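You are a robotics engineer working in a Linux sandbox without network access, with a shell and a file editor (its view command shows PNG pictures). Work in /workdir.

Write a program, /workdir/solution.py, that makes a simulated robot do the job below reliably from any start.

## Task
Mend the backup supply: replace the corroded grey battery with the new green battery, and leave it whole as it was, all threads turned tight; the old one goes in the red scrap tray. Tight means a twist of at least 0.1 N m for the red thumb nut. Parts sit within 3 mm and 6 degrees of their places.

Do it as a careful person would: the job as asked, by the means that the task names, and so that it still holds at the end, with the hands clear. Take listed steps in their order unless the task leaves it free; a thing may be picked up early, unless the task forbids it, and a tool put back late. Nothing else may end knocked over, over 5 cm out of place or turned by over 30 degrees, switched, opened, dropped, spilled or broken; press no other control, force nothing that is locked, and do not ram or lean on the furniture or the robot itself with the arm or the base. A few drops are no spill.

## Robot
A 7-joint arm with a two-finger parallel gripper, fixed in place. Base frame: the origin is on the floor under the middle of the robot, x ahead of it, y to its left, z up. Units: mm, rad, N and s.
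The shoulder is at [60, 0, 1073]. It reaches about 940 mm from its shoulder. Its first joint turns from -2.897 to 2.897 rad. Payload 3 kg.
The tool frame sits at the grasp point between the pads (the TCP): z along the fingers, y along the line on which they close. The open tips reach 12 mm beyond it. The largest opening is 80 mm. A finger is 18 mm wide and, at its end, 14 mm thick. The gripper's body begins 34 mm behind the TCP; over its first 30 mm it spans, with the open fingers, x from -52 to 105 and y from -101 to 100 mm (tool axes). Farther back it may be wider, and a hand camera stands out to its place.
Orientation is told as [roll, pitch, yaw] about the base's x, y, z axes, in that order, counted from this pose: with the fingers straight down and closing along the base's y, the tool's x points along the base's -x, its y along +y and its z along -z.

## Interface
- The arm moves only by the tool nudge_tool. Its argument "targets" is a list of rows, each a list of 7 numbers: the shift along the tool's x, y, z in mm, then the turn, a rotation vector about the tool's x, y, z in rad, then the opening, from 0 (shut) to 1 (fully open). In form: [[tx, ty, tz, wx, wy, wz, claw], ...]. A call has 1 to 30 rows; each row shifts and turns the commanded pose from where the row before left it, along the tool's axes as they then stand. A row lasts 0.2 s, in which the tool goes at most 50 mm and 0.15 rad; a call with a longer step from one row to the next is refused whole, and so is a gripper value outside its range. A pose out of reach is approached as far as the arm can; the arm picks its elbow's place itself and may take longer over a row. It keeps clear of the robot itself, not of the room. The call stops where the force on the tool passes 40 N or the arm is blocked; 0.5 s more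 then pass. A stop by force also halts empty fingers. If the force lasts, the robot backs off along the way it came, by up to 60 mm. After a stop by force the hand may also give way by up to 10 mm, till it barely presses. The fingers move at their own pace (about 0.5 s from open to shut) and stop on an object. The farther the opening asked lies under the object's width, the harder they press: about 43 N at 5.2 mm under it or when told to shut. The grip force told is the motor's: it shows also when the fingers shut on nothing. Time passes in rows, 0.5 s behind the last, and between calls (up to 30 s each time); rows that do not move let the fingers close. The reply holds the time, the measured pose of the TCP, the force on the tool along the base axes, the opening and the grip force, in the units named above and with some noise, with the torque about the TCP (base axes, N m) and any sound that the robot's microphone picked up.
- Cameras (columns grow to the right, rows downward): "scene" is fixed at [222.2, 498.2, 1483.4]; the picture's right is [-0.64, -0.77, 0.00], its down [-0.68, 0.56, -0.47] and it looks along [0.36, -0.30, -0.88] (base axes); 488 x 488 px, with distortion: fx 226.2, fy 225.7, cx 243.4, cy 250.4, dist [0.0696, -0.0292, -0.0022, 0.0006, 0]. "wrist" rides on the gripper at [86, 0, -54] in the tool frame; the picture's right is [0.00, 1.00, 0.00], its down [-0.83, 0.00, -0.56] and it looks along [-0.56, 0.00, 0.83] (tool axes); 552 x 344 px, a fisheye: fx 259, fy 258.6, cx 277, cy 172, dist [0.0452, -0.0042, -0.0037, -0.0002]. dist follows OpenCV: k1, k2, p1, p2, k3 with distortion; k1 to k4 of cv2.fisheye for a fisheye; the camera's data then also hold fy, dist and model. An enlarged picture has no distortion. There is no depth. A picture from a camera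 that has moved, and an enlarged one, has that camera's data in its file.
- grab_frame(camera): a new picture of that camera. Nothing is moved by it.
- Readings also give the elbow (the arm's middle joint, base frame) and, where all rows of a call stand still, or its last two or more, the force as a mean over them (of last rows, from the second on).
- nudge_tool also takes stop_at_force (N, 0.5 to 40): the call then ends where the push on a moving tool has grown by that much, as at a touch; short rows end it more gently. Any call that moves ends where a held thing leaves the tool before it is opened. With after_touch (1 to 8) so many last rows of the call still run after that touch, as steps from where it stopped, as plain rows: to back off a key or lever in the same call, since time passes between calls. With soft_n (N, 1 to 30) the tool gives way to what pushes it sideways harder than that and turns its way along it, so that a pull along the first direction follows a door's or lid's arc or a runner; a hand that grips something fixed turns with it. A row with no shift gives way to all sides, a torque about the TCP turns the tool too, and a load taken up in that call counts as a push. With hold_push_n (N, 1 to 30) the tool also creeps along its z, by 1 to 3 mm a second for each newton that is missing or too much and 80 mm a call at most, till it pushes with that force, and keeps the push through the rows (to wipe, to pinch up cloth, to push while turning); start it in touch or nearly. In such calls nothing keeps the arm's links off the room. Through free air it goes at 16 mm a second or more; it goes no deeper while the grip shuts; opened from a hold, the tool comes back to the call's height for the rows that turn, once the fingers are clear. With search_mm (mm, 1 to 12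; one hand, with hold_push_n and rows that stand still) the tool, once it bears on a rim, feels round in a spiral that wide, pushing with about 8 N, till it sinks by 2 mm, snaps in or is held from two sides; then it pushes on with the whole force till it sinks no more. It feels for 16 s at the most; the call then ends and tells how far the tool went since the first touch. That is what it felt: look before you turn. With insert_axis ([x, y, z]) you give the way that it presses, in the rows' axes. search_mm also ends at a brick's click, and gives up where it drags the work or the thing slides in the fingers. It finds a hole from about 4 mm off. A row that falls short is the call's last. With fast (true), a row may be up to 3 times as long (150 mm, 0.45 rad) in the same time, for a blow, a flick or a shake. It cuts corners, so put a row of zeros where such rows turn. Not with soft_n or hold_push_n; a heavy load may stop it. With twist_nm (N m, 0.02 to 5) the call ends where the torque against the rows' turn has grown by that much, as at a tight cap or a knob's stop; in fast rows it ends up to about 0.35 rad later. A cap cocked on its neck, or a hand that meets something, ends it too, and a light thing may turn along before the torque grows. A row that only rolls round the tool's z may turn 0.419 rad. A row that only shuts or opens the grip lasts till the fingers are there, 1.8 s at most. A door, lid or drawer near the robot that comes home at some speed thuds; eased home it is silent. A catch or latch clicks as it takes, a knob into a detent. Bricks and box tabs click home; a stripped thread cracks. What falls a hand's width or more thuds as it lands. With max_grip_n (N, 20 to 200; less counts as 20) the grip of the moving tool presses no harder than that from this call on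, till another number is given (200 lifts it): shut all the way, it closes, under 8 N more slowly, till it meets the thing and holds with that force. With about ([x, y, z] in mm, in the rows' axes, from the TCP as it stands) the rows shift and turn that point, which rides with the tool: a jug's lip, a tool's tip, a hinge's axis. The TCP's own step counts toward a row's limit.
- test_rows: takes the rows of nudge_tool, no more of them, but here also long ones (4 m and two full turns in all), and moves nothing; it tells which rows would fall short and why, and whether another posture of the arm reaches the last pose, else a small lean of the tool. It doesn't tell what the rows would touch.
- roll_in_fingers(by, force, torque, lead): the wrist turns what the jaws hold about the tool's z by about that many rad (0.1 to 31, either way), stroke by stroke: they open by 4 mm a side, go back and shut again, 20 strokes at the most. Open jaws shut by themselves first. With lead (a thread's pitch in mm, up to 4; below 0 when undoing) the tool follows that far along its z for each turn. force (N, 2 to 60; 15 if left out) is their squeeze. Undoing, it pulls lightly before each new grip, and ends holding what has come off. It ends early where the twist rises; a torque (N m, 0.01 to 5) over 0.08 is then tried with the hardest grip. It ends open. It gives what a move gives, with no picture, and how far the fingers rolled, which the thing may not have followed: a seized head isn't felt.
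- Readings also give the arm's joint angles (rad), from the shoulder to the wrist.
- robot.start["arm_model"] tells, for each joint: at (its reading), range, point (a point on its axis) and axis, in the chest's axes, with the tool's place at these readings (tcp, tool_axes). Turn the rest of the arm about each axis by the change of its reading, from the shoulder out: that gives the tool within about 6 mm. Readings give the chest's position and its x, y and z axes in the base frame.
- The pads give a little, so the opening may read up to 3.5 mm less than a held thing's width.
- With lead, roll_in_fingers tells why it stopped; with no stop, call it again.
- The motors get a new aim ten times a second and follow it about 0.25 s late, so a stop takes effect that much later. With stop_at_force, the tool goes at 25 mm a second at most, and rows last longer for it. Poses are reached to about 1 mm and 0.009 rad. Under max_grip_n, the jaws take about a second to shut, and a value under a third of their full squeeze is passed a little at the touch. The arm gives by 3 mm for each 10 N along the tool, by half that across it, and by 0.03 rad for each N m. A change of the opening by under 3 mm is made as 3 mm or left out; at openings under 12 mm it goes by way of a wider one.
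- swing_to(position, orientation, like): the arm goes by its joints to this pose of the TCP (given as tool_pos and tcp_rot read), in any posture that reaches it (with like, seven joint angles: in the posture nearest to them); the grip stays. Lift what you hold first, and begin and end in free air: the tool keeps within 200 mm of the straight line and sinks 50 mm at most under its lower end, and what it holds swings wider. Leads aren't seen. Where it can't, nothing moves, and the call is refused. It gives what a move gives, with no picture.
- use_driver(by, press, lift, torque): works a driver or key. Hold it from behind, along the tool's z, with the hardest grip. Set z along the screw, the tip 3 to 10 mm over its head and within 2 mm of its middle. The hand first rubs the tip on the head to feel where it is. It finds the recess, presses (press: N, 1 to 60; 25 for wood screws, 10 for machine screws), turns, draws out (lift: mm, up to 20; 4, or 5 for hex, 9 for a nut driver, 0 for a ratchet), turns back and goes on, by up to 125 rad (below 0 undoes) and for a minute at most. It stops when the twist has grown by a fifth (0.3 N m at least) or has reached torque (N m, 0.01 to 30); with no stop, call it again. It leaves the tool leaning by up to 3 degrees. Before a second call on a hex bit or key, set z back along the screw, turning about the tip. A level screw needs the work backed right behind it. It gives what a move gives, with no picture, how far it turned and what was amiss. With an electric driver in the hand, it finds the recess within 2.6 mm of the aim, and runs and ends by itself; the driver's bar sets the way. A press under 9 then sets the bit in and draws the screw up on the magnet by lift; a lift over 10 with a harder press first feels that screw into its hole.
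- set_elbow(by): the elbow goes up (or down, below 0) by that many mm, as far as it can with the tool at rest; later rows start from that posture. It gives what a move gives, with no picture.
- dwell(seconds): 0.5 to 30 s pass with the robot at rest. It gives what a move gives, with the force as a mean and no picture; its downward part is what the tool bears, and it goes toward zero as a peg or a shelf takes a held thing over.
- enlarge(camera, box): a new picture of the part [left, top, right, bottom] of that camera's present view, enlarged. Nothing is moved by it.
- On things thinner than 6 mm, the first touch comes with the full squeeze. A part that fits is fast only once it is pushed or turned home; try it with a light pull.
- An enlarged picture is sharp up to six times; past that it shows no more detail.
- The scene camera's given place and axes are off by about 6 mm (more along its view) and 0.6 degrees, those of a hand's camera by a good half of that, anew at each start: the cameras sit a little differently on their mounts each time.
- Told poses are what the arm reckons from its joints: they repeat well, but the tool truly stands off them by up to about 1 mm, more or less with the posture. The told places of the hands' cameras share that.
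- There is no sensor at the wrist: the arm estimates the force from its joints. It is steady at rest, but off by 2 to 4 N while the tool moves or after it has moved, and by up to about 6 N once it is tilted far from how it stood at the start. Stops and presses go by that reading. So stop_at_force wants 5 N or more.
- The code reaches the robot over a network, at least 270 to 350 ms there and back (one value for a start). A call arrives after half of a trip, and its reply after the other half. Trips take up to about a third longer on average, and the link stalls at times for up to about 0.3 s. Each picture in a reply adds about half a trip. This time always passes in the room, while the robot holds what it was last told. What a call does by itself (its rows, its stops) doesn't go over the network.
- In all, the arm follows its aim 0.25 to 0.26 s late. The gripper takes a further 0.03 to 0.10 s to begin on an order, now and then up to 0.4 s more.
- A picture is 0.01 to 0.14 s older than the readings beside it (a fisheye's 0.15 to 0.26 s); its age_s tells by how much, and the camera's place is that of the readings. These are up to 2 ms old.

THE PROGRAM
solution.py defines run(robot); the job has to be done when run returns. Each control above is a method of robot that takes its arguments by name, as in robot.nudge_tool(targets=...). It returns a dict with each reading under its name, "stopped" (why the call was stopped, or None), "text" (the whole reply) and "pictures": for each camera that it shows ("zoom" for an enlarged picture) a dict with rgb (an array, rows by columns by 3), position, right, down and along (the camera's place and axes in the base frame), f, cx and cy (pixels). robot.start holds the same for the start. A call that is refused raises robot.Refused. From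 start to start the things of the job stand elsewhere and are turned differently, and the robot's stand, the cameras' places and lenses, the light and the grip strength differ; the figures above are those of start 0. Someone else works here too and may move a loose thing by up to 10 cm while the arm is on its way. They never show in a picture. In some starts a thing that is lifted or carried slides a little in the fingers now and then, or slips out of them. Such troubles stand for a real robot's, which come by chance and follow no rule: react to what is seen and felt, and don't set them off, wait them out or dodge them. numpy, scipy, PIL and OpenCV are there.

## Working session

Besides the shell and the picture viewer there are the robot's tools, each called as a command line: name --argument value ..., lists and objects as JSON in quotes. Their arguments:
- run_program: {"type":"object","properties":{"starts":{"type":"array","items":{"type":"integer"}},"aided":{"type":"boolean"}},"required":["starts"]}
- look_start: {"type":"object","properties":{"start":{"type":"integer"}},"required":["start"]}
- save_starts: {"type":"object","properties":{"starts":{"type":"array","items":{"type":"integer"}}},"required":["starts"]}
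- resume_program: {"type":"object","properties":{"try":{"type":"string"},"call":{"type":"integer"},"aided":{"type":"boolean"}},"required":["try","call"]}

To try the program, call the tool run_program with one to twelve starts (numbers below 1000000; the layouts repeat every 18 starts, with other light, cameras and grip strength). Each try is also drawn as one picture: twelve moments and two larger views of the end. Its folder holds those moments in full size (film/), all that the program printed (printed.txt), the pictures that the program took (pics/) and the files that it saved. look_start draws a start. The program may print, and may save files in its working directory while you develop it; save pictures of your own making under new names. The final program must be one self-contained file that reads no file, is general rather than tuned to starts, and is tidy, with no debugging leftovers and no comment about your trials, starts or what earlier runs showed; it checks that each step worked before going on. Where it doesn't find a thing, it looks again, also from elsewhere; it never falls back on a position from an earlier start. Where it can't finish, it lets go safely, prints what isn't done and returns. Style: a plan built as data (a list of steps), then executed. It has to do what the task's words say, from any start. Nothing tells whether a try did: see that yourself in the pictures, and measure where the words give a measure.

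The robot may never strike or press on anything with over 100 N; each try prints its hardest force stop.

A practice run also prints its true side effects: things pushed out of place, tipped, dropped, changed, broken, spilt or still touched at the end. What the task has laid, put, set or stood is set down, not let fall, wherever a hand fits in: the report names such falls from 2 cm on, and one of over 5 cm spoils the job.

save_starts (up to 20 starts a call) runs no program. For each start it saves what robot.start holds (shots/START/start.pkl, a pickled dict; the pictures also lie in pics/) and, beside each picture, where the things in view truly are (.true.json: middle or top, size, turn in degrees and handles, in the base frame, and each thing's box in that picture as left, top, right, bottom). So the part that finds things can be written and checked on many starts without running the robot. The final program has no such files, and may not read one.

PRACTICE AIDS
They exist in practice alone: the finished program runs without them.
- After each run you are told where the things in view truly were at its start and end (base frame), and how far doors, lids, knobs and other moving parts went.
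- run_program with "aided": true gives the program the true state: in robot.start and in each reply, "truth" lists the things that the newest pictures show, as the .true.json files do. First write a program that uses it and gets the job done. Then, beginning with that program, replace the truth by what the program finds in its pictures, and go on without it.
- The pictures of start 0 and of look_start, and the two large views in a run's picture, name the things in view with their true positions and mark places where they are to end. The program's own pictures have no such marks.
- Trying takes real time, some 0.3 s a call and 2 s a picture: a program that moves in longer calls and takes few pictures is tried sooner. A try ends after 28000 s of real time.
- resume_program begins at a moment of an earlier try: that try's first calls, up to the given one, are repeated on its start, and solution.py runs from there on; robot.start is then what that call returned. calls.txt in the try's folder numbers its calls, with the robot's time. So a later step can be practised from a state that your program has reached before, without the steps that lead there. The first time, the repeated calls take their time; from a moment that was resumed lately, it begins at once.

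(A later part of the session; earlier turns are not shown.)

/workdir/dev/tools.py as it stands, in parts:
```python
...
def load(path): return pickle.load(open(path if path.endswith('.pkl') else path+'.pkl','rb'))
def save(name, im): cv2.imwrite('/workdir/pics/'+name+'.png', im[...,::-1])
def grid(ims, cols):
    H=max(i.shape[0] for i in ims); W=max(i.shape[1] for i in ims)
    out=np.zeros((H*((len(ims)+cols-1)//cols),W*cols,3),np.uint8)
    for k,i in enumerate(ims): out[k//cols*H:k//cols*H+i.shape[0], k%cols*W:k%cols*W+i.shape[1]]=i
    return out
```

View /workdir/pics/a.png

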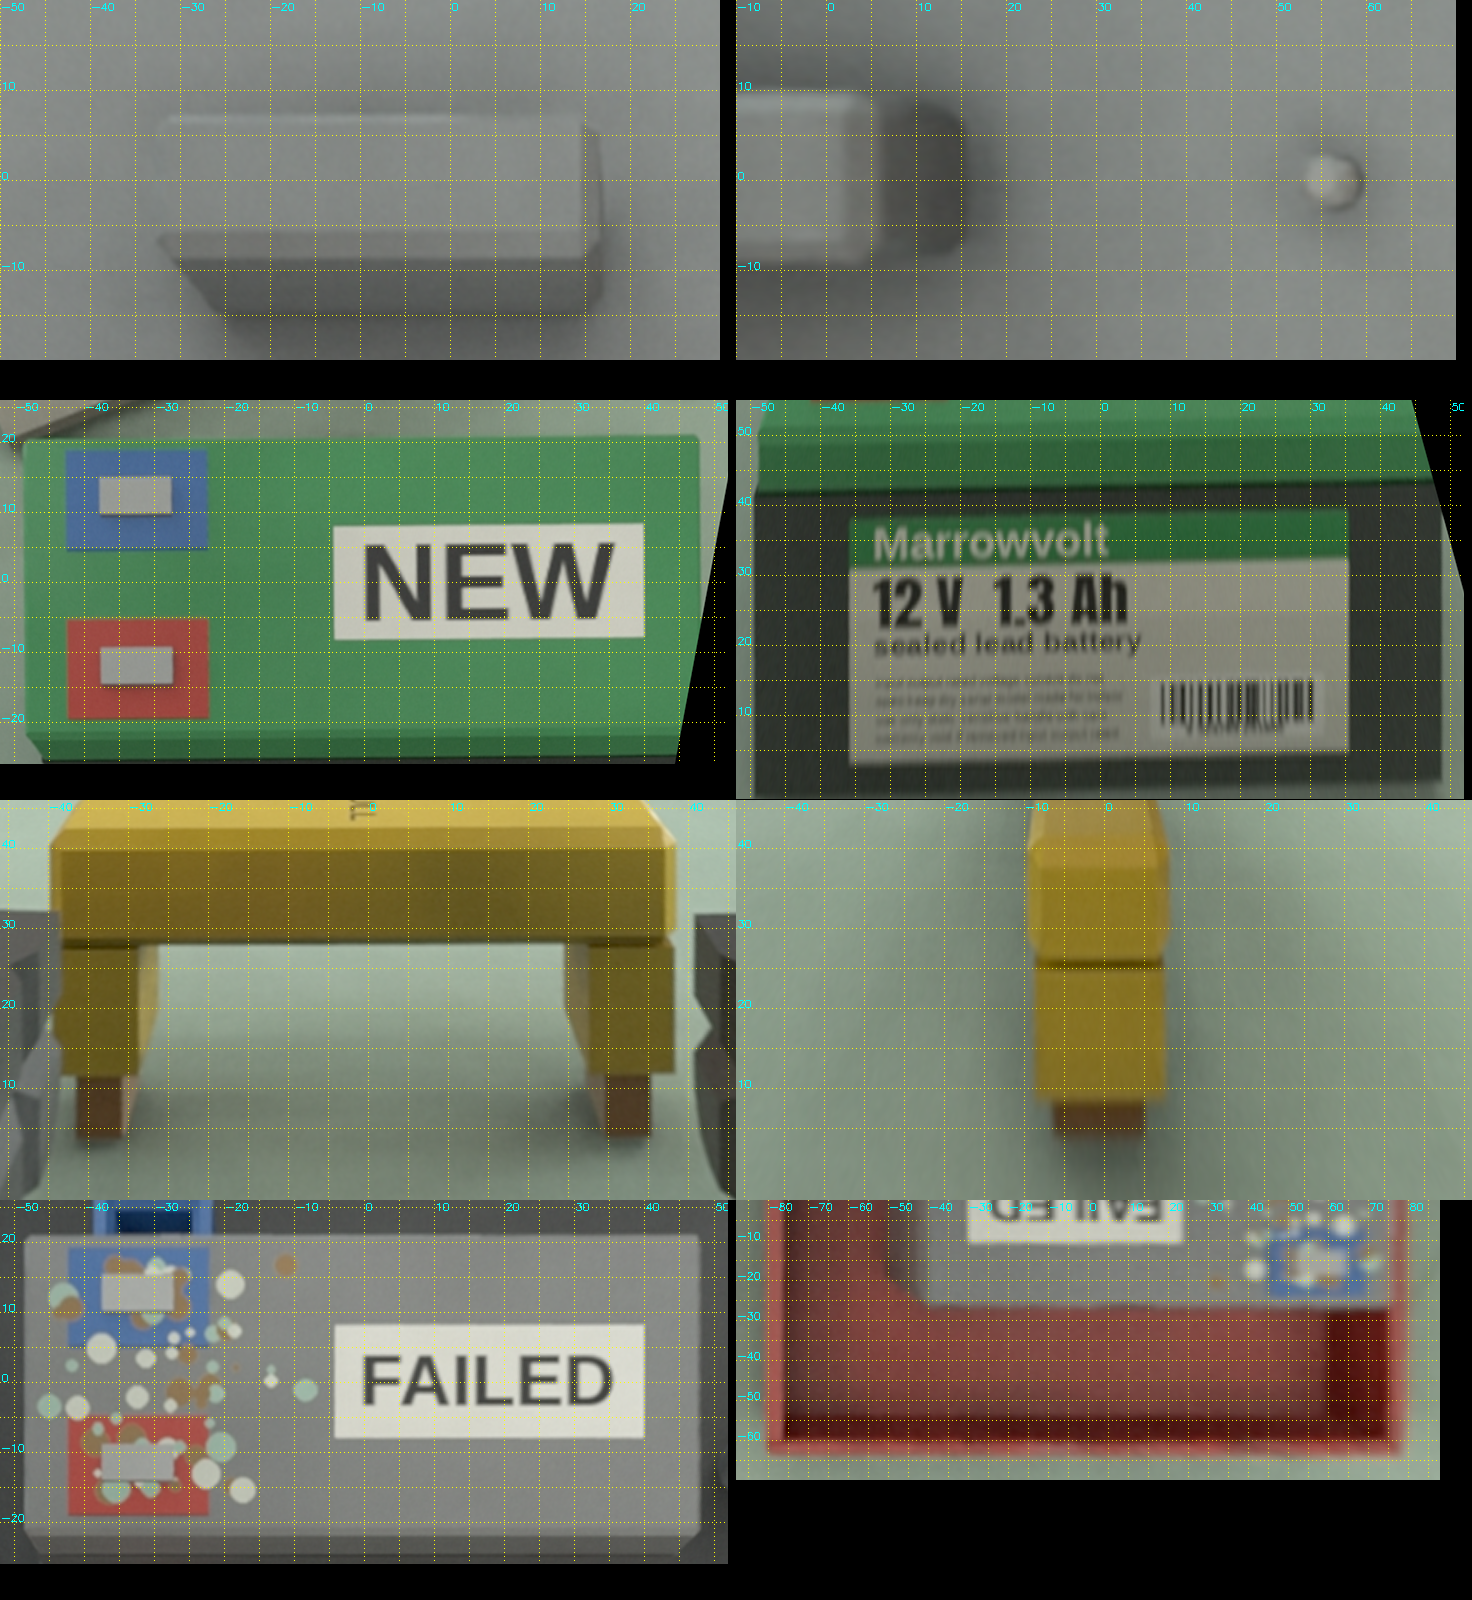

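```bash
cd /workdir; ls; ls dev runs; cat dev/p1_geometry.py
```

```text
dev
pics
runs
shots
solution.py
start0
dev:
base.py
cal4.pkl
lib.py
mont.py
p1_geometry.py
p2_vision.py
t1.py
t2.py
t3.py
tools.py

runs:
002_start1
003_start4
004_start4
005_start4
006_start4
007_start4
008_start4
009_start4
010_start4
011_start4
012_start4
013_start4
014_start1
"""Replace the battery of the backup supply.

The parts are known by their shapes and colours. Each is found by matching its model to the
pictures, measured again just before it is touched, and measured once more in the fingers.
Poses are 4x4 matrices in the base frame; units are mm, rad and N.
"""
import itertools

import cv2
import numpy as np
from scipy import ndimage
from scipy.spatial import ConvexHull
from scipy.spatial.transform import Rotation

BENCH = 740.0


# ---------------------------------------------------------------- geometry

def frame(position=(0, 0, 0), rotvec=(0, 0, 0)):
    pose = np.eye(4)
    pose[:3, :3] = Rotation.from_rotvec(rotvec).as_matrix()
    pose[:3, 3] = position
    return pose


def shift(x=0.0, y=0.0, z=0.0):
    return frame((x, y, z))


def standing(x, y, yaw, z=BENCH):
    return frame((x, y, z), (0, 0, yaw))


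def inverse(pose):
    return np.linalg.inv(pose)


def carry(pose, points):
    return np.asarray(points, float) @ pose[:3, :3].T + pose[:3, 3]


def rotvec_of(pose):
    return Rotation.from_matrix(pose[:3, :3]).as_rotvec()


def heading(pose):
    return np.arctan2(pose[1, 0], pose[0, 0])


def tilt_of(pose):
    return np.arccos(np.clip(pose[2, 2], -1, 1))


def wrap(angle):
    return (angle + np.pi) % (2 * np.pi) - np.pi


def unit(vectors):
    return vectors / (np.linalg.norm(vectors, axis=-1, keepdims=True) + 1e-12)


def apart(a, b):
    """Distance and angle between two poses."""
    return np.linalg.norm(a[:3, 3] - b[:3, 3]), np.linalg.norm(rotvec_of(inverse(a) @ b))


# ---------------------------------------------------------------- models of the parts

TABLE, DARK, GREY, WHITE, RED, GREEN, YELLOW, BLUE, UNKNOWN = range(9)


class Solid:
    """A convex piece of one colour, with points sampled along its edges."""

    def __init__(self, corners, colour, traced=True):
        self.corners = np.array(corners, float)
        self.colour = colour
        self.planes = np.unique(np.round(ConvexHull(self.corners).equations, 5) + 0.0, axis=0)
        on_plane = np.abs(self.corners @ self.planes[:, :3].T + self.planes[:, 3]) < 0.01
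        samples = [np.zeros((0, 12))]
        for a, b in itertools.combinations(range(len(self.planes) if traced else 0), 2):
            ends = self.corners[on_plane[:, a] & on_plane[:, b]]
            if len(ends) != 2 or np.linalg.norm(ends[1] - ends[0]) < 0.8:
                continue
            count = int(np.ceil(np.linalg.norm(ends[1] - ends[0]) / 1.5))
            points = ends[0] + np.outer((np.arange(count) + 0.5) / count, ends[1] - ends[0])
            sides = np.r_[unit(ends[1] - ends[0]), self.planes[a, :3], self.planes[b, :3]]
            samples.append(np.c_[points, np.tile(sides, (count, 1))])
        self.edges = np.vstack(samples)

    def hit(self, origin, rays):
        """Distance along each ray to the solid (inf on a miss) and the normal there."""
        slope = rays @ self.planes[:, :3].T
        slope[np.abs(slope) < 1e-9] = 1e-9
        t = -(origin @ self.planes[:, :3].T + self.planes[:, 3]) / slope
        entry = np.where(slope < 0, t, -np.inf)
        near, far = entry.max(1), np.where(slope > 0, t, np.inf).min(1)
        return np.where((near < far) & (near > 0), near, np.inf), self.planes[entry.argmax(1), :3]


def box(x, y, z, colour, bevel=0.0, traced=True):
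    """A box between the given bounds; the bevel takes off its upper edges."""
    corners = list(itertools.product(x, y, (z[0], z[1] - bevel)))
    if bevel:
        corners += itertools.product((x[0] + bevel, x[1] - bevel), (y[0] + bevel, y[1] - bevel), z[1:])
    return Solid(corners, colour, traced)


def patch(x, y, z, colour, rounding=0.0):
    """A flat mark on a level face."""
    outline = list(itertools.product(x, y))
    if rounding:
        angles = (np.arange(16) + 0.5) * np.pi / 8
        outline = [((x[1] - rounding if np.cos(a) > 0 else x[0] + rounding) + 1.02 * rounding * np.cos(a),
                    (y[1] - rounding if np.sin(a) > 0 else y[0] + rounding) + 1.02 * rounding * np.sin(a))
                   for a in angles]
    return Solid([(*p, h) for p in outline for h in (z - 0.3, z + 0.1)], colour)


def lathe(x, profile, colour, sides=20):
    """A body of revolution about an upright axis at (x, 0), from (radius, height) pairs."""
    angles = np.arange(sides) * 2 * np.pi / sides
    return Solid([(x + r * np.cos(a), r * np.sin(a), z) for r, z in profile for a in angles], colour)


def battery_shape(lid, case):
    return [box((-48.5, 48.5), (-21.5, 21.5), (46, 52), lid, bevel=0.5),
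            box((-48, 48), (-21, 21), (0, 46), case),
            patch((-2, 42), (-9, 9), 52, WHITE),
            patch((-42, -22), (-18.5, -3.5), 52, RED),
            patch((-42, -22), (3.5, 18.5), 52, BLUE),
            box((-37, -27), (-13.5, -8.5), (52, 52.6), GREY, traced=False),
            box((-37, -27), (8.5, 13.5), (52, 52.6), GREY, traced=False),
            box((-35, 35), (-21.1, -21), (7, 39), UNKNOWN, traced=False)]


SHAPES = {
    "supply": [box((-120, 120), (-62.5, 62.5), (0, 48), DARK),
               patch((68, 102), (-43, -9), 48, WHITE, rounding=10),
               patch((68, 102), (9, 43), 48, WHITE, rounding=10),
               box((-80, -64), (-37, -27), (48, 55), RED),
               box((-80, -64), (27, 37), (48, 55), BLUE),
               lathe(27, [(5, 48), (5, 92)], GREY),
               lathe(27, [(3, 92), (3, 101.5), (1.8, 103)], GREY, sides=12)],
    "cover": [box((-75, 75), (-51, 51), (0, 47), GREY),
              box((-25, 25), (-8, 8), (47, 65), GREY, bevel=2),
              lathe(57, [(3.5, 46.8), (3.5, 47.1)], DARK, sides=12)],
    "nut": [lathe(0, [(8, 0), (9, 1), (9, 13.5), (7.3, 15)], RED)],
    "link": [box((-9, 9), (-40, 40), (26, 41), YELLOW, bevel=2),
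             box((-8, 8), (-38, -26), (7, 26), YELLOW),
             box((-8, 8), (26, 38), (7, 26), YELLOW),
             box((-5, 5), (-35, -29), (0, 7), UNKNOWN, traced=False),
             box((-5, 5), (29, 35), (0, 7), UNKNOWN, traced=False)],
    "old battery": battery_shape(GREY, DARK),
    "new battery": battery_shape(GREEN, DARK),
    "tray": [box((-65, 65), (-80, 80), (0, 4), RED),
             box((-65, -61), (-80, 80), (4, 25), RED), box((61, 65), (-80, 80), (4, 25), RED),
             box((-65, 65), (-80, -76), (4, 25), RED), box((-65, 65), (76, 80), (4, 25), RED)],
}

SEATS = {"cover": shift(-30, 0, 48), "nut": shift(27, 0, 95), "link": shift(-72, 0, 48),
         "old battery": shift(-40, 0, 20), "new battery": shift(-40, 0, 20)}
```

```bash
cd /workdir; cat dev/p2_vision.py; cat dev/lib.py dev/tools.py dev/base.py dev/mont.py
```

```text
# ---------------------------------------------------------------- pictures

PAINT = np.array([[130, 160, 135], [52, 52, 54], [125, 127, 130], [205, 205, 195], [150, 38, 36],
                  [38, 120, 58], [180, 140, 25], [48, 85, 150], [110, 110, 110]], float)


class View:
    """A picture with its camera. `mount` corrects the told camera pose, in the camera's axes."""

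    def __init__(self, picture, mount=None):
        self.told = np.eye(4)
        axes = np.array([picture["right"], picture["down"], picture["along"]], float).T
        self.told[:3, :3] = Rotation.from_matrix(axes).as_matrix()
        self.told[:3, 3] = picture["position"]
        self.remount(np.eye(4) if mount is None else mount)
        self.focal = np.array([picture["f"], picture.get("fy", picture["f"])], float)
        self.centre = np.array([picture["cx"], picture["cy"]], float)
        self.fisheye = picture.get("model") == "fisheye"
        self.dist = np.array(picture.get("dist", np.zeros(5)), float)
        self.raw = np.asarray(picture["rgb"], np.float32)
        self.height, self.width = self.raw.shape[:2]
        self.rgb = cv2.GaussianBlur(self.raw, (0, 0), 0.6)

    def remount(self, mount):
        self.pose = self.told @ mount
        self.eye = self.pose[:3, 3]

    def distort(self, xy):
        r2 = np.minimum((xy ** 2).sum(-1, keepdims=True), 100.0 if self.fisheye else 3.0)
        if self.fisheye:
            radius = np.linalg.norm(xy, axis=-1, keepdims=True) + 1e-9
            theta = np.arctan(radius)
            return xy / radius * theta * np.polyval(np.r_[self.dist[3::-1], 1], theta ** 2)
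        k1, k2, p1, p2, k3 = self.dist
        x, y = xy[..., :1], xy[..., 1:]
        skew = np.concatenate([2 * p1 * x * y + p2 * (r2 + 2 * x * x), p1 * (r2 + 2 * y * y) + 2 * p2 * x * y], -1)
        return xy * (1 + r2 * (k1 + r2 * (k2 + r2 * k3))) + skew

    def project(self, points):
        local = (points - self.eye) @ self.pose[:3, :3]
        xy = np.clip(local[..., :2] / np.maximum(local[..., 2:], 1e-3), -8, 8)
        return np.where(local[..., 2:] > 1, self.distort(xy) * self.focal + self.centre, -1000.0)

    def rays(self, pixels):
        goal = (np.asarray(pixels, float) - self.centre) / self.focal
        if self.fisheye:
            radius = np.linalg.norm(goal, axis=-1, keepdims=True) + 1e-9
            theta = radius
            for _ in range(6):
                theta = radius / np.polyval(np.r_[self.dist[3::-1], 1], np.minimum(theta, 1.5) ** 2)
            local = np.concatenate([goal / radius * np.sin(theta), np.cos(theta)], -1)
        else:
            xy = goal
            for _ in range(12):
                xy = xy + 0.8 * (goal - self.distort(xy))
            local = np.concatenate([xy, np.ones_like(xy[..., :1])], -1)
        return unit(local) @ self.pose[:3, :3].T

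    def inside(self, pixels, margin=2):
        ok = ((pixels >= margin) & (pixels <= np.array([self.width, self.height]) - 1 - margin)).all(-1)
        if self.fisheye:
            ok &= np.linalg.norm(pixels - self.centre, axis=-1) < 0.5 * self.width - margin
        return ok

    def sample(self, pixels):
        flat = pixels.reshape(len(pixels), -1, 2).astype(np.float32)
        colours = cv2.remap(self.rgb, flat, None, cv2.INTER_LINEAR, borderMode=cv2.BORDER_REPLICATE)
        return colours.reshape(*pixels.shape[:-1], 3)


def cast(origin, rays, bodies):
    """Trace rays through (solids, pose) bodies to the bench: depth, colour, upward normal, body."""
    depth = np.where(rays[:, 2] < -1e-3, (BENCH - origin[..., 2]) / np.minimum(rays[:, 2], -1e-3), 1e5)
    colour = np.where(depth < 1e5, TABLE, UNKNOWN)
    upward, owner = np.ones(len(rays)), np.full(len(rays), -1)
    for index, (solids, pose) in enumerate(bodies):
        start, along = carry(inverse(pose), origin), rays @ pose[:3, :3]
        for solid in solids:
            t, normal = solid.hit(start, along)
            nearer = t < depth
            depth[nearer], colour[nearer], owner[nearer] = t[nearer], solid.colour, index
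            upward[nearer] = normal[nearer] @ pose[2, :3]
    return depth, colour, upward, owner


# ---------------------------------------------------------------- measuring by edges

class Outline:
    """The edges of a body that a view should show, and where the picture has them."""

    def __init__(self, view, solids, pose, others):
        self.view = view
        edges = np.vstack([solid.edges for solid in solids])
        toward = carry(inverse(pose), view.eye) - edges[:, :3]
        front_a, front_b = (toward * edges[:, 6:9]).sum(1) > 0, (toward * edges[:, 9:]).sum(1) > 0
        sharp = (edges[:, 6:9] * edges[:, 9:]).sum(1) < 0.5
        edges = edges[(front_a != front_b) | (front_a & front_b & sharp)]
        points = carry(pose, edges[:, :3])
        pixels = view.project(points)
        _, spaced = np.unique(np.floor(pixels / 2.5), axis=0, return_index=True)
        keep = spaced[view.inside(pixels[spaced], 4)]
        edges, points, pixels = edges[keep], points[keep], pixels[keep]
        tangent = unit(view.project(points + 0.2 * edges[:, 3:6] @ pose[:3, :3].T) - pixels)
        normal = tangent[:, ::-1] * [1, -1]
        rays = np.vstack([unit(points - view.eye), view.rays(pixels - 2 * normal), view.rays(pixels + 2 * normal)])
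        depth, colour, upward, owner = (a.reshape(3, -1) for a in cast(view.eye, rays, [(solids, pose)] + others))
        distance = np.linalg.norm(points - view.eye, axis=1)
        shade = PAINT[colour] * (0.62 + 0.38 * np.clip(upward, 0, 1))[..., None]
        step = shade[2] - shade[1]
        hidden = (depth[0] < distance - 0.6) | ((owner[1:] > 0) & (depth[1:] < distance - 3)).any(0)
        keep = ~hidden & (np.linalg.norm(step, axis=1) > 6) & (colour[1:] != UNKNOWN).all(0)
        self.points, self.normal, self.step = edges[keep, :3], normal[keep], step[keep]
        self.scale = view.focal[0] / distance[keep]

    def search(self, pose, reach):
        """Look along each edge's normal, `reach` mm either way, for the expected change of colour."""
        self.pixels = self.view.project(carry(pose, self.points))
        self.found = np.zeros(len(self.points), bool)
        if not len(self.points):
            return
        span = np.clip(reach * self.scale, 2.0, 20.0)[:, None]
        offsets = np.arange(-span.max() - 1, span.max() + 1.01, 0.5)
        line = self.pixels[:, None] + offsets[:, None] * self.normal[:, None]
        side = self.normal[:, None, ::-1] * [1, -1]
        profile = sum(self.view.sample(line + k * side) for k in (-1, 0, 1)) / 3
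        change = profile[:, 2:] - profile[:, :-2]
        offsets, size = offsets[1:-1], np.linalg.norm(change, axis=2)
        agrees = (change * unit(self.step)[:, None]).sum(2) > 0.3 * size
        peak = (size > np.roll(size, 1, 1)) & (size >= np.roll(size, -1, 1)) & (np.abs(offsets) < span)
        enough = 0.3 * np.linalg.norm(self.step, axis=1, keepdims=True)
        merit = peak * agrees * (size > 3.5) * np.minimum(size, enough + 4) * np.exp(-(offsets / span) ** 2)
        rows, best = np.arange(len(size)), np.clip(merit.argmax(1), 1, size.shape[1] - 2)
        a, b, c = (size[rows, best + k] for k in (-1, 0, 1))
        offset = offsets[best] + 0.25 * np.clip((a - c) / np.minimum(a - 2 * b + c, -1e-6), -1, 1)
        self.pixels = self.pixels + offset[:, None] * self.normal
        self.found = merit.max(1) > 0
        self.weight = self.found * np.clip(b / 15, 0.2, 1)

    def misses(self, pose):
        return ((self.view.project(carry(pose, self.points)) - self.pixels) * self.normal).sum(1)

    def support(self, pose):
        """The share of the expected edges that lie where the pose puts them."""
        return float(np.mean(self.found & (np.abs(self.misses(pose)) < 1.0))) if len(self.points) else 0.0


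def solve(misses, weight, start, sigma, width):
    """Robust least squares, with a normal prior of the given sigma about zero."""
    x = start.copy()
    for _ in range(3):
        r = misses(x)
        slope = np.array([(misses(x + 1e-3 * d) - r) / 1e-3 for d in np.diag(sigma)]).T
        w = 0.5 * weight / (1 + (r / width) ** 2) ** 2
        normal = slope.T @ (slope * w[:, None]) + np.eye(len(x))
        x -= sigma * np.linalg.solve(normal, slope.T @ (w * r) + x / sigma)
    return x


def fit(view, solids, pose, others, sigma, reach=4.0):
    """Refine a pose on a picture; `sigma` is its freedom along and about the body's axes."""
    x, sigma = np.zeros(6), np.array(sigma, float)

    def moved(x):
        return pose @ frame(x[:3], x[3:])

    for share in (1.0, 1.0, 0.5, 0.25, 0.0):
        outline = Outline(view, solids, moved(x), others)
        outline.search(moved(x), share * reach)
        if outline.found.sum() < 12:
            return pose, 0.0
        width = max(0.8, 0.7 * share * reach * np.median(outline.scale))
        x = solve(lambda x: outline.misses(moved(x)), outline.weight, x, sigma, width)
    return moved(x), outline.support(moved(x))
import glob as _g
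for _f in sorted(_g.glob('/workdir/dev/p[0-9]_*.py')): exec(compile(open(_f).read(), _f, 'exec'))
exec(open('/workdir/dev/tools.py').read())
def overlay(view, bodies, k=2, which=None, rot=True):
    im = cv2.resize(np.clip(view.raw,0,255).astype(np.uint8), None, fx=k, fy=k, interpolation=cv2.INTER_CUBIC)
    for i,(s,p) in enumerate(bodies):
        if which is not None and i not in which: continue
        o = Outline(view, s, p, bodies[:i]+bodies[i+1:]); px = view.project(carry(p,o.points)); o.search(p,0)
        good = o.found & (np.abs(o.misses(p))<1) if len(px) else []
        for q,g in zip(px,good):
            x,y = np.round((q+0.5)*k-0.5).astype(int); im[y,x] = (0,255,255) if g else (255,0,255); im[y,min(x+1,im.shape[1]-1)] = im[y,x]
    return np.ascontiguousarray(im[::-1,::-1]) if rot else im
def rectify(view, pose, xr, yr, k=6, tick=5):
    xs=np.arange(xr[0],xr[1],1/k); ys=np.arange(yr[1],yr[0],-1/k)
    P=np.stack([*np.meshgrid(xs,ys),np.zeros((len(ys),len(xs)))],-1)
    im=cv2.remap(view.raw, view.project(carry(pose,P)).astype(np.float32), None, cv2.INTER_CUBIC)
    im=(255*(np.clip(im,0,255)/255)**0.75).astype(np.uint8)
    for x in range(int(np.ceil(xr[0]/tick))*tick,xr[1],tick):
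        c=int(round((x-xr[0])*k)); im[::4,c]=(255,255,0)
        if x%(2*tick)==0: cv2.putText(im,str(x),(c+1,10),0,0.35,(0,255,255),1)
    for y in range(int(np.ceil(yr[0]/tick))*tick+tick,yr[1],tick):
        c=int(round((yr[1]-y)*k)); im[c,::4]=(255,255,0)
        if y%(2*tick)==0: cv2.putText(im,str(y),(1,c-1),0,0.35,(0,255,255),1)
    return im
import pickle, json, glob, sys, os
import numpy as np, cv2
def load(path): return pickle.load(open(path if path.endswith('.pkl') else path+'.pkl','rb'))
def save(name, im): cv2.imwrite('/workdir/pics/'+name+'.png', im[...,::-1])
def grid(ims, cols):
    H=max(i.shape[0] for i in ims); W=max(i.shape[1] for i in ims)
    out=np.zeros((H*((len(ims)+cols-1)//cols),W*cols,3),np.uint8)
    for k,i in enumerate(ims): out[k//cols*H:k//cols*H+i.shape[0], k%cols*W:k%cols*W+i.shape[1]]=i
    return out
import numpy as np, cv2, pickle
from scipy.spatial.transform import Rotation as Rot
R0 = np.diag([-1.0, 1.0, -1.0])
def rot_of(rpy): return Rot.from_euler('xyz', rpy).as_matrix() @ R0
def down(yaw, pitch=0.0, roll=0.0): return rot_of([roll, pitch, yaw])
def wrap(a): return (a+np.pi)%(2*np.pi)-np.pi
class Arm:
    def __init__(s, robot):
        s.r = robot; s.last = robot.start; s.claw = min(1.0, robot.start['width']/80) if robot.start['finger_force']<5 else 0.0
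    @property
    def p(s): return np.array(s.last['tool_pos'], float)
    @property
    def R(s): return rot_of(s.last['tcp_rot'])
    @property
    def yaw(s):
        guess = np.arctan2(s.p[1], s.p[0]-60) - s.last['joint angles'][6]
        return guess + wrap(s.last['tcp_rot'][2]-guess)
    def go(s, p, yaw=None, pitch=0.0, step=40., turn=0.12, tail=0, **kw):
        p = np.array(p, float); p0 = s.p
        e0 = np.array([s.last['tcp_rot'][0], s.last['tcp_rot'][1], s.yaw])
        e1 = np.array([0, pitch, s.yaw if yaw is None else yaw])
        n = int(max(1, np.ceil(np.linalg.norm(p-p0)/step), np.ceil(np.linalg.norm(e1-e0)/turn)))
        rows = []
        for i in range(n):
            Ra, Rb = rot_of(e0+(e1-e0)*i/n), rot_of(e0+(e1-e0)*(i+1)/n)
            rows.append([float(x) for x in [*(Ra.T@(p-p0)/n), *Rot.from_matrix(Ra.T@Rb).as_rotvec(), s.claw]])
        rows += [[0,0,0,0,0,0,s.claw]]*tail
        for i in range(0, len(rows), 30):
            s.last = s.r.nudge_tool(targets=rows[i:i+30], **kw)
            if s.last['stopped']: print('stopped', s.last['stopped']); break
            if any('out of reach' in k for k in s.last): raise RuntimeError(s.last['text'])
        return s.last
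    def grip(s, mm, **kw):
        s.claw = mm/80
        s.last = s.r.nudge_tool(targets=[[0,0,0,0,0,0,s.claw]], **kw); return s.last
    def keep(s, name, pic):
        pickle.dump(pic, open(name+'.pkl','wb')); cv2.imwrite(name+'.png', pic['rgb'][...,::-1])
    def snap(s, name, cam='wrist'):
        r = s.r.grab_frame(camera=cam); s.keep(name, dict(r['pictures'][cam], truth=r.get('truth'), tool=(s.last['tool_pos'], s.last['tcp_rot']))); return r
    def zoom(s, name, box, cam='wrist'):
        r = s.r.enlarge(camera=cam, box=box); s.keep(name, dict(r['pictures']['zoom'], truth=r.get('truth'), tool=(s.last['tool_pos'], s.last['tcp_rot']))); return r
def thing(reply, name):
    for x in reply['truth']:
        if x['name'] == name: return x
def brief(r):
    return {k:v for k,v in r.items() if k not in ('text','truth','pictures','chest position','chest axes','elbow','joint angles') and 'allow' not in k}
def show(r, *names):
    for x in r['truth']:
        if not names or any(n in x['name'] for n in names): print('   ', x)
_brief = brief
def brief(r):
    d = _brief(r)
    d = {k:v for k,v in d.items() if not k.startswith('stopped in')}
    if d['stopped'] and 'changed by as much' in d['stopped']: d['stopped'] = 'TOUCH'
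    return d
import cv2, numpy as np, sys
# usage: mont.py out cols scale files...
out, cols, sc = sys.argv[1], int(sys.argv[2]), float(sys.argv[3])
ims=[]
for n in sys.argv[4:]:
    im=cv2.imread(n if n.endswith('.png') else n+'.png')
    if im is None: print('missing',n); continue
    if 'scene' not in n and 'film' not in n: im=cv2.rotate(im,cv2.ROTATE_180)
    im=cv2.resize(im,None,fx=sc,fy=sc,interpolation=cv2.INTER_CUBIC if sc>1 else cv2.INTER_AREA)
    cv2.putText(im,n[-34:],(5,im.shape[0]-6),0,0.5,(0,255,255),1)
    ims.append(im)
W=max(i.shape[1] for i in ims); rows=[]
for k in range(0,len(ims),cols):
    g=ims[k:k+cols]; H=max(i.shape[0] for i in g)
    row=np.zeros((H,W*cols,3),np.uint8)
    for j,i in enumerate(g): row[:i.shape[0],j*W:j*W+i.shape[1]]=i
    rows.append(row)
cv2.imwrite('/workdir/pics/'+out+'.png',np.vstack(rows))
```

View /workdir/start0/pics/000_scene.png

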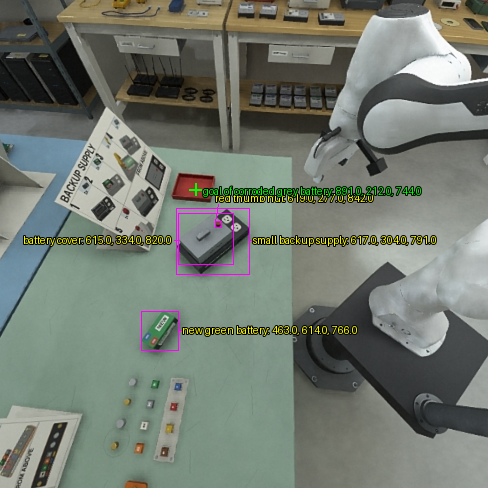

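View /workdir/start0/pics/000_wrist.png

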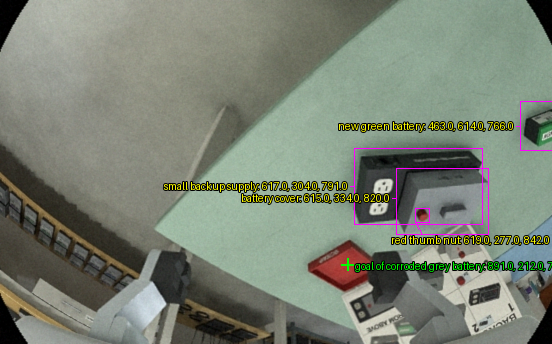

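```bash
cd /workdir; ls shots/0 shots/0/pics; cat shots/0/pics/*scene*.true.json; python3 - <<'E'
import json,glob,numpy as np
for s in range(18):
    t={}
    for f in glob.glob(f'shots/{s}/pics/*.true.json'):
        d=json.load(open(f))
        d=d if isinstance(d,list) else d.get('things',d)
        for x in d: t[x['name']]=x
    print(s, ' | '.join(f"{k[:14]} {[v.get(q) for q in v if q in ('middle','top','centre')][0]} {v.get('turn',v.get('yaw'))}" for k,v in t.items()))
E
```

```text
shots/0:
pics
start.pkl

shots/0/pics:
000_scene.json
000_scene.png
000_scene.true.json
000_wrist.json
000_wrist.png
000_wrist.true.json
{"time_s": 0.0, "things": [{"name": "small backup supply", "centre": [617.0, 304.0, 791.0], "size": [240.0, 125.0, 103.0], "yaw": -85.0, "tilt": 0, "foot_top_z": [740.0, 843.0], "box": [176, 208, 249, 274]}, {"name": "new green battery", "centre": [463.0, 614.0, 766.0], "size": [97.0, 43.0, 52.0], "yaw": -69.0, "tilt": 0, "foot_top_z": [740.0, 792.0], "box": [141, 311, 178, 350]}, {"name": "battery cover", "centre": [615.0, 334.0, 820.0], "size": [150.0, 102.0, 65.0], "yaw": -85.0, "tilt": 0, "foot_top_z": [788.0, 853.0], "box": [178, 213, 233, 264]}, {"name": "red thumb nut", "centre": [619.0, 277.0, 842.0], "size": [18.0, 18.0, 15.0], "yaw": -85.0, "tilt": 0, "foot_top_z": [835.0, 850.0], "box": [215, 221, 221, 227]}, {"name": "red scrap tray", "top": [891.0, 212.0, 744.0], "size": [120.0, 150.0], "yaw": 135.0}]}0 small backup s [617.0, 304.0, 791.0] -85.0 | new green batt [463.0, 614.0, 766.0] -69.0 | battery cover [615.0, 334.0, 820.0] -85.0 | red thumb nut [619.0, 277.0, 842.0] -85.0 | red scrap tray [891.0, 212.0, 744.0] 135.0
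1 small backup s [274.0, 480.0, 791.0] -40.0 | new green batt [274.0, 804.0, 766.0] 163.0 | battery cover [251.0, 500.0, 820.0] -40.0 | red thumb nut [295.0, 463.0, 842.0] -40.0 | red scrap tray [643.0, 460.0, 744.0] 135.0
2 small backup s [513.0, 428.0, 791.0] -33.0 | new green batt [460.0, 721.0, 766.0] -32.0 | battery cover [487.0, 444.0, 820.0] -33.0 | red thumb nut [535.0, 413.0, 842.0] -33.0 | red scrap tray [785.0, 247.0, 752.0] -45.0
3 small backup s [437.0, -154.0, 791.0] -97.0 | new green batt [608.0, 51.0, 766.0] -54.0 | battery cover [440.0, -124.0, 820.0] -97.0 | red thumb nut [433.0, -180.0, 842.0] -97.0 | red scrap tray [622.0, -307.0, 744.0] 18.0
4 small backup s [469.0, 354.0, 791.0] -54.0 | new green batt [578.0, 532.0, 766.0] -64.0 | battery cover [451.0, 378.0, 820.0] -54.0 | red thumb nut [485.0, 332.0, 842.0] -54.0 | red scrap tray [750.0, 283.0, 752.0] -45.0
5 small backup s [564.0, 380.0, 791.0] -46.0 | new green batt [633.0, 548.0, 766.0] 176.0 | battery cover [543.0, 401.0, 820.0] -46.0 | red thumb nut [583.0, 360.0, 842.0] -46.0 | red scrap tray [891.0, 283.0, 744.0] 135.0
6 small backup s [494.0, -168.0, 791.0] -94.0 | new green batt [702.0, 63.0, 766.0] 132.0 | battery cover [497.0, -138.0, 820.0] -94.0 | red thumb nut [492.0, -195.0, 842.0] -94.0 | red scrap tray [680.0, -430.0, 752.0] -90.0
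7 small backup s [504.0, -148.0, 791.0] -82.0 | new green batt [709.0, 119.0, 766.0] 89.0 | battery cover [500.0, -118.0, 820.0] -82.0 | red thumb nut [508.0, -174.0, 842.0] -82.0 | red scrap tray [630.0, -430.0, 744.0] 90.0 | blue key switc [530.0, 295.0, 752.0] -90.0 | red key switch [530.0, 340.0, 752.0] -90.0 | green play key [595.0, 295.0, 745.0] -90.0 | yellow key swi [530.0, 385.0, 752.0] -90.0 | grey skip keyc [595.0, 340.0, 745.0] -90.0 | plain silver k [655.0, 385.0, 748.0] -90.0 | white back key [595.0, 385.0, 745.0] -90.0 | gold thumb nut [655.0, 340.0, 747.0] -90.0 | brown key swit [530.0, 430.0, 752.0] -90.0 | orange pause k [595.0, 430.0, 745.0] -90.0
8 small backup s [554.0, -141.0, 791.0] -109.0 | new green batt [558.0, 97.0, 766.0] 149.0 | battery cover [563.0, -113.0, 820.0] -109.0 | red thumb nut [545.0, -167.0, 842.0] -109.0 | red scrap tray [630.0, -430.0, 744.0] 90.0 | blue key switc [530.0, 295.0, 752.0] -90.0 | red key switch [530.0, 340.0, 752.0] -90.0 | green play key [595.0, 295.0, 745.0] -90.0 | yellow key swi [530.0, 385.0, 752.0] -90.0 | grey skip keyc [595.0, 340.0, 745.0] -90.0 | plain silver k [655.0, 385.0, 748.0] -90.0 | white back key [595.0, 385.0, 745.0] -90.0 | brown key swit [530.0, 430.0, 752.0] -90.0 | gold thumb nut [655.0, 340.0, 747.0] -90.0 | orange pause k [595.0, 430.0, 745.0] -90.0
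9 small backup s [158.0, 471.0, 791.0] 6.0 | new green batt [224.0, 693.0, 766.0] 24.0 | battery cover [128.0, 467.0, 820.0] 6.0 | red thumb nut [185.0, 474.0, 842.0] 6.0 | red scrap tray [380.0, 680.0, 744.0] 180.0 | blue key switc [-345.0, 580.0, 752.0] 0.0
10 small backup s [628.0, 329.0, 791.0] -37.0 | new green batt [526.0, 552.0, 766.0] 100.0 | battery cover [604.0, 347.0, 820.0] -37.0 | red thumb nut [649.0, 312.0, 842.0] -37.0 | red scrap tray [856.0, 247.0, 744.0] 135.0
11 small backup s [458.0, 455.0, 791.0] -75.0 | new green batt [464.0, 687.0, 766.0] 122.0 | battery cover [450.0, 484.0, 820.0] -75.0 | red thumb nut [465.0, 429.0, 842.0] -75.0 | red scrap tray [785.0, 318.0, 744.0] 135.0 | blue key switc [202.0, 760.0, 752.0] -45.0 | red key switch [170.0, 792.0, 752.0] -45.0 | yellow key swi [138.0, 824.0, 752.0] -45.0
12 small backup s [523.0, 295.0, 791.0] -42.0 | new green batt [533.0, 557.0, 766.0] 86.0 | battery cover [500.0, 315.0, 820.0] -42.0 | red thumb nut [543.0, 277.0, 842.0] -42.0 | red scrap tray [785.0, 318.0, 744.0] 135.0
13 small backup s [514.0, 21.0, 791.0] -139.0 | new green batt [712.0, 186.0, 766.0] -106.0 | battery cover [537.0, 41.0, 820.0] -139.0 | red thumb nut [494.0, 4.0, 842.0] -139.0 | red scrap tray [585.0, -242.0, 744.0] -93.0 | blue key switc [580.0, 345.0, 752.0] -90.0 | red key switch [580.0, 390.0, 752.0] -90.0 | yellow key swi [580.0, 435.0, 752.0] -90.0 | green play key [645.0, 345.0, 745.0] -90.0 | brown key swit [580.0, 480.0, 752.0] -90.0 | grey skip keyc [645.0, 390.0, 745.0] -90.0 | white back key [645.0, 435.0, 745.0] -90.0 | plain silver k [705.0, 435.0, 748.0] -90.0 | orange pause k [645.0, 480.0, 745.0] -90.0 | gold thumb nut [705.0, 390.0, 747.0] -90.0
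14 small backup s [510.0, -106.0, 791.0] -133.0 | new green batt [661.0, 143.0, 766.0] 106.0 | battery cover [530.0, -84.0, 820.0] -133.0 | red thumb nut [491.0, -125.0, 842.0] -133.0 | red scrap tray [680.0, -380.0, 744.0] 90.0
15 small backup s [378.0, -550.0, 791.0] -135.0 | new green batt [537.0, -339.0, 766.0] 16.0 | battery cover [399.0, -529.0, 820.0] -135.0 | red thumb nut [359.0, -569.0, 842.0] -135.0 | red scrap tray [247.0, -714.0, 744.0] 45.0
16 small backup s [616.0, 493.0, 791.0] -23.0 | new green batt [505.0, 661.0, 766.0] 30.0 | battery cover [589.0, 505.0, 820.0] -23.0 | red thumb nut [641.0, 482.0, 842.0] -23.0 | red scrap tray [820.0, 354.0, 744.0] 135.0
17 small backup s [503.0, 34.0, 791.0] -81.0 | new green batt [703.0, 202.0, 766.0] 161.0 | battery cover [498.0, 64.0, 820.0] -81.0 | red thumb nut [507.0, 8.0, 842.0] -81.0 | red scrap tray [625.0, -213.0, 744.0] 127.0 | blue key switc [580.0, 395.0, 752.0] -90.0
```

```bash
cd /workdir; python3 - <<'E'
exec(open('dev/tools.py').read())
ims=[]
for s in range(18):
    d=pickle.load(open(f'shots/{s}/start.pkl','rb'))
    im=d['pictures']['scene']['rgb'].copy()
    cv2.putText(im,str(s),(5,20),0,0.7,(255,255,0),2)
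    ims.append(im)
    if s<18: print(s, np.round(d['pictures']['scene']['position']), np.round(d['tool_pos']), np.round(d['tcp_rot'],2), round(d['pictures']['scene']['f']), round(d['pictures']['wrist']['f']))
save('sc_a',grid(ims[:9],3)); save('sc_b',grid(ims[9:],3))
print(d.keys()); print({k:v for k,v in d['pictures']['scene'].items() if k!='rgb'})
E
```

```text
0 [ 222.  498. 1483.] [ 431.   32. 1072.] [0. 0. 0.] 226 259
1 [ 400.  648. 1483.] [ 196.  336. 1097.] [ 0.  0. -0.] 214 259
2 [ 221.  647. 1484.] [ 507.   64. 1046.] [0. 0. 0.] 221 259
3 [ 399.  645. 1327.] [ 308. -283. 1082.] [-0. -0.  0.] 245 259
4 [ 402.  646. 1324.] [ 480.   73. 1020.] [ 0. -0.  0.] 212 259
5 [ 223.  498. 1324.] [ 439.  207. 1020.] [0. 0. 0.] 244 259
6 [ 223.  645. 1327.] [ 440. -204. 1008.] [0. 0. 0.] 222 259
7 [ 400. -497. 1483.] [ 427.  136. 1030.] [-0.  0.  0.] 210 259
8 [  52.  646. 1324.] [ 485.  244. 1030.] [0. 0. 0.] 211 259
9 [ 398.  648. 1484.] [ -83.  478. 1085.] [0. 0. 0.] 219 259
10 [ 402.  647. 1324.] [ 515.  -84. 1096.] [0. 0. 0.] 211 259
11 [ 220.  647. 1483.] [  48.  542. 1078.] [0. 0. 0.] 214 259
12 [ 401.  647. 1483.] [ 379.  411. 1023.] [0. 0. 0.] 214 259
13 [ 400. -496. 1325.] [ 395.  282. 1020.] [0. 0. 0.] 211 259
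14 [ 402. -497. 1484.] [ 391.   37. 1102.] [-0.  0.  0.] 211 259
15 [ 399. -648. 1483.] [ -67. -406. 1017.] [0. 0. 0.] 212 259
16 [ 224.  648. 1325.] [ 342.  409. 1102.] [0. 0. 0.] 218 259
17 [ 402. -497. 1484.] [ 401.  118. 1049.] [0. 0. 0.] 221 259
dict_keys(['stopped', 'text', 't', 'tool_pos', 'tcp_rot', 'ft_force', 'moment', 'width', 'finger_force', 'joint angles', 'elbow', 'chest position', 'chest axes', 'pictures', 'arm_model'])
{'position': array([ 401.8, -497.2, 1484.3]), 'right': array([ 0.8398, -0.5428,  0.    ]), 'down': array([-0.4443, -0.6875, -0.5744]), 'along': array([ 0.3118,  0.4824, -0.8186]), 'f': 221.3, 'cx': 243.4, 'cy': 250.4, 'fy': 220.8, 'dist': array([ 0.0696, -0.0292, -0.0022,  0.0006,  0.    ]), 'model': 'radial', 'age_s': 0.072}
```

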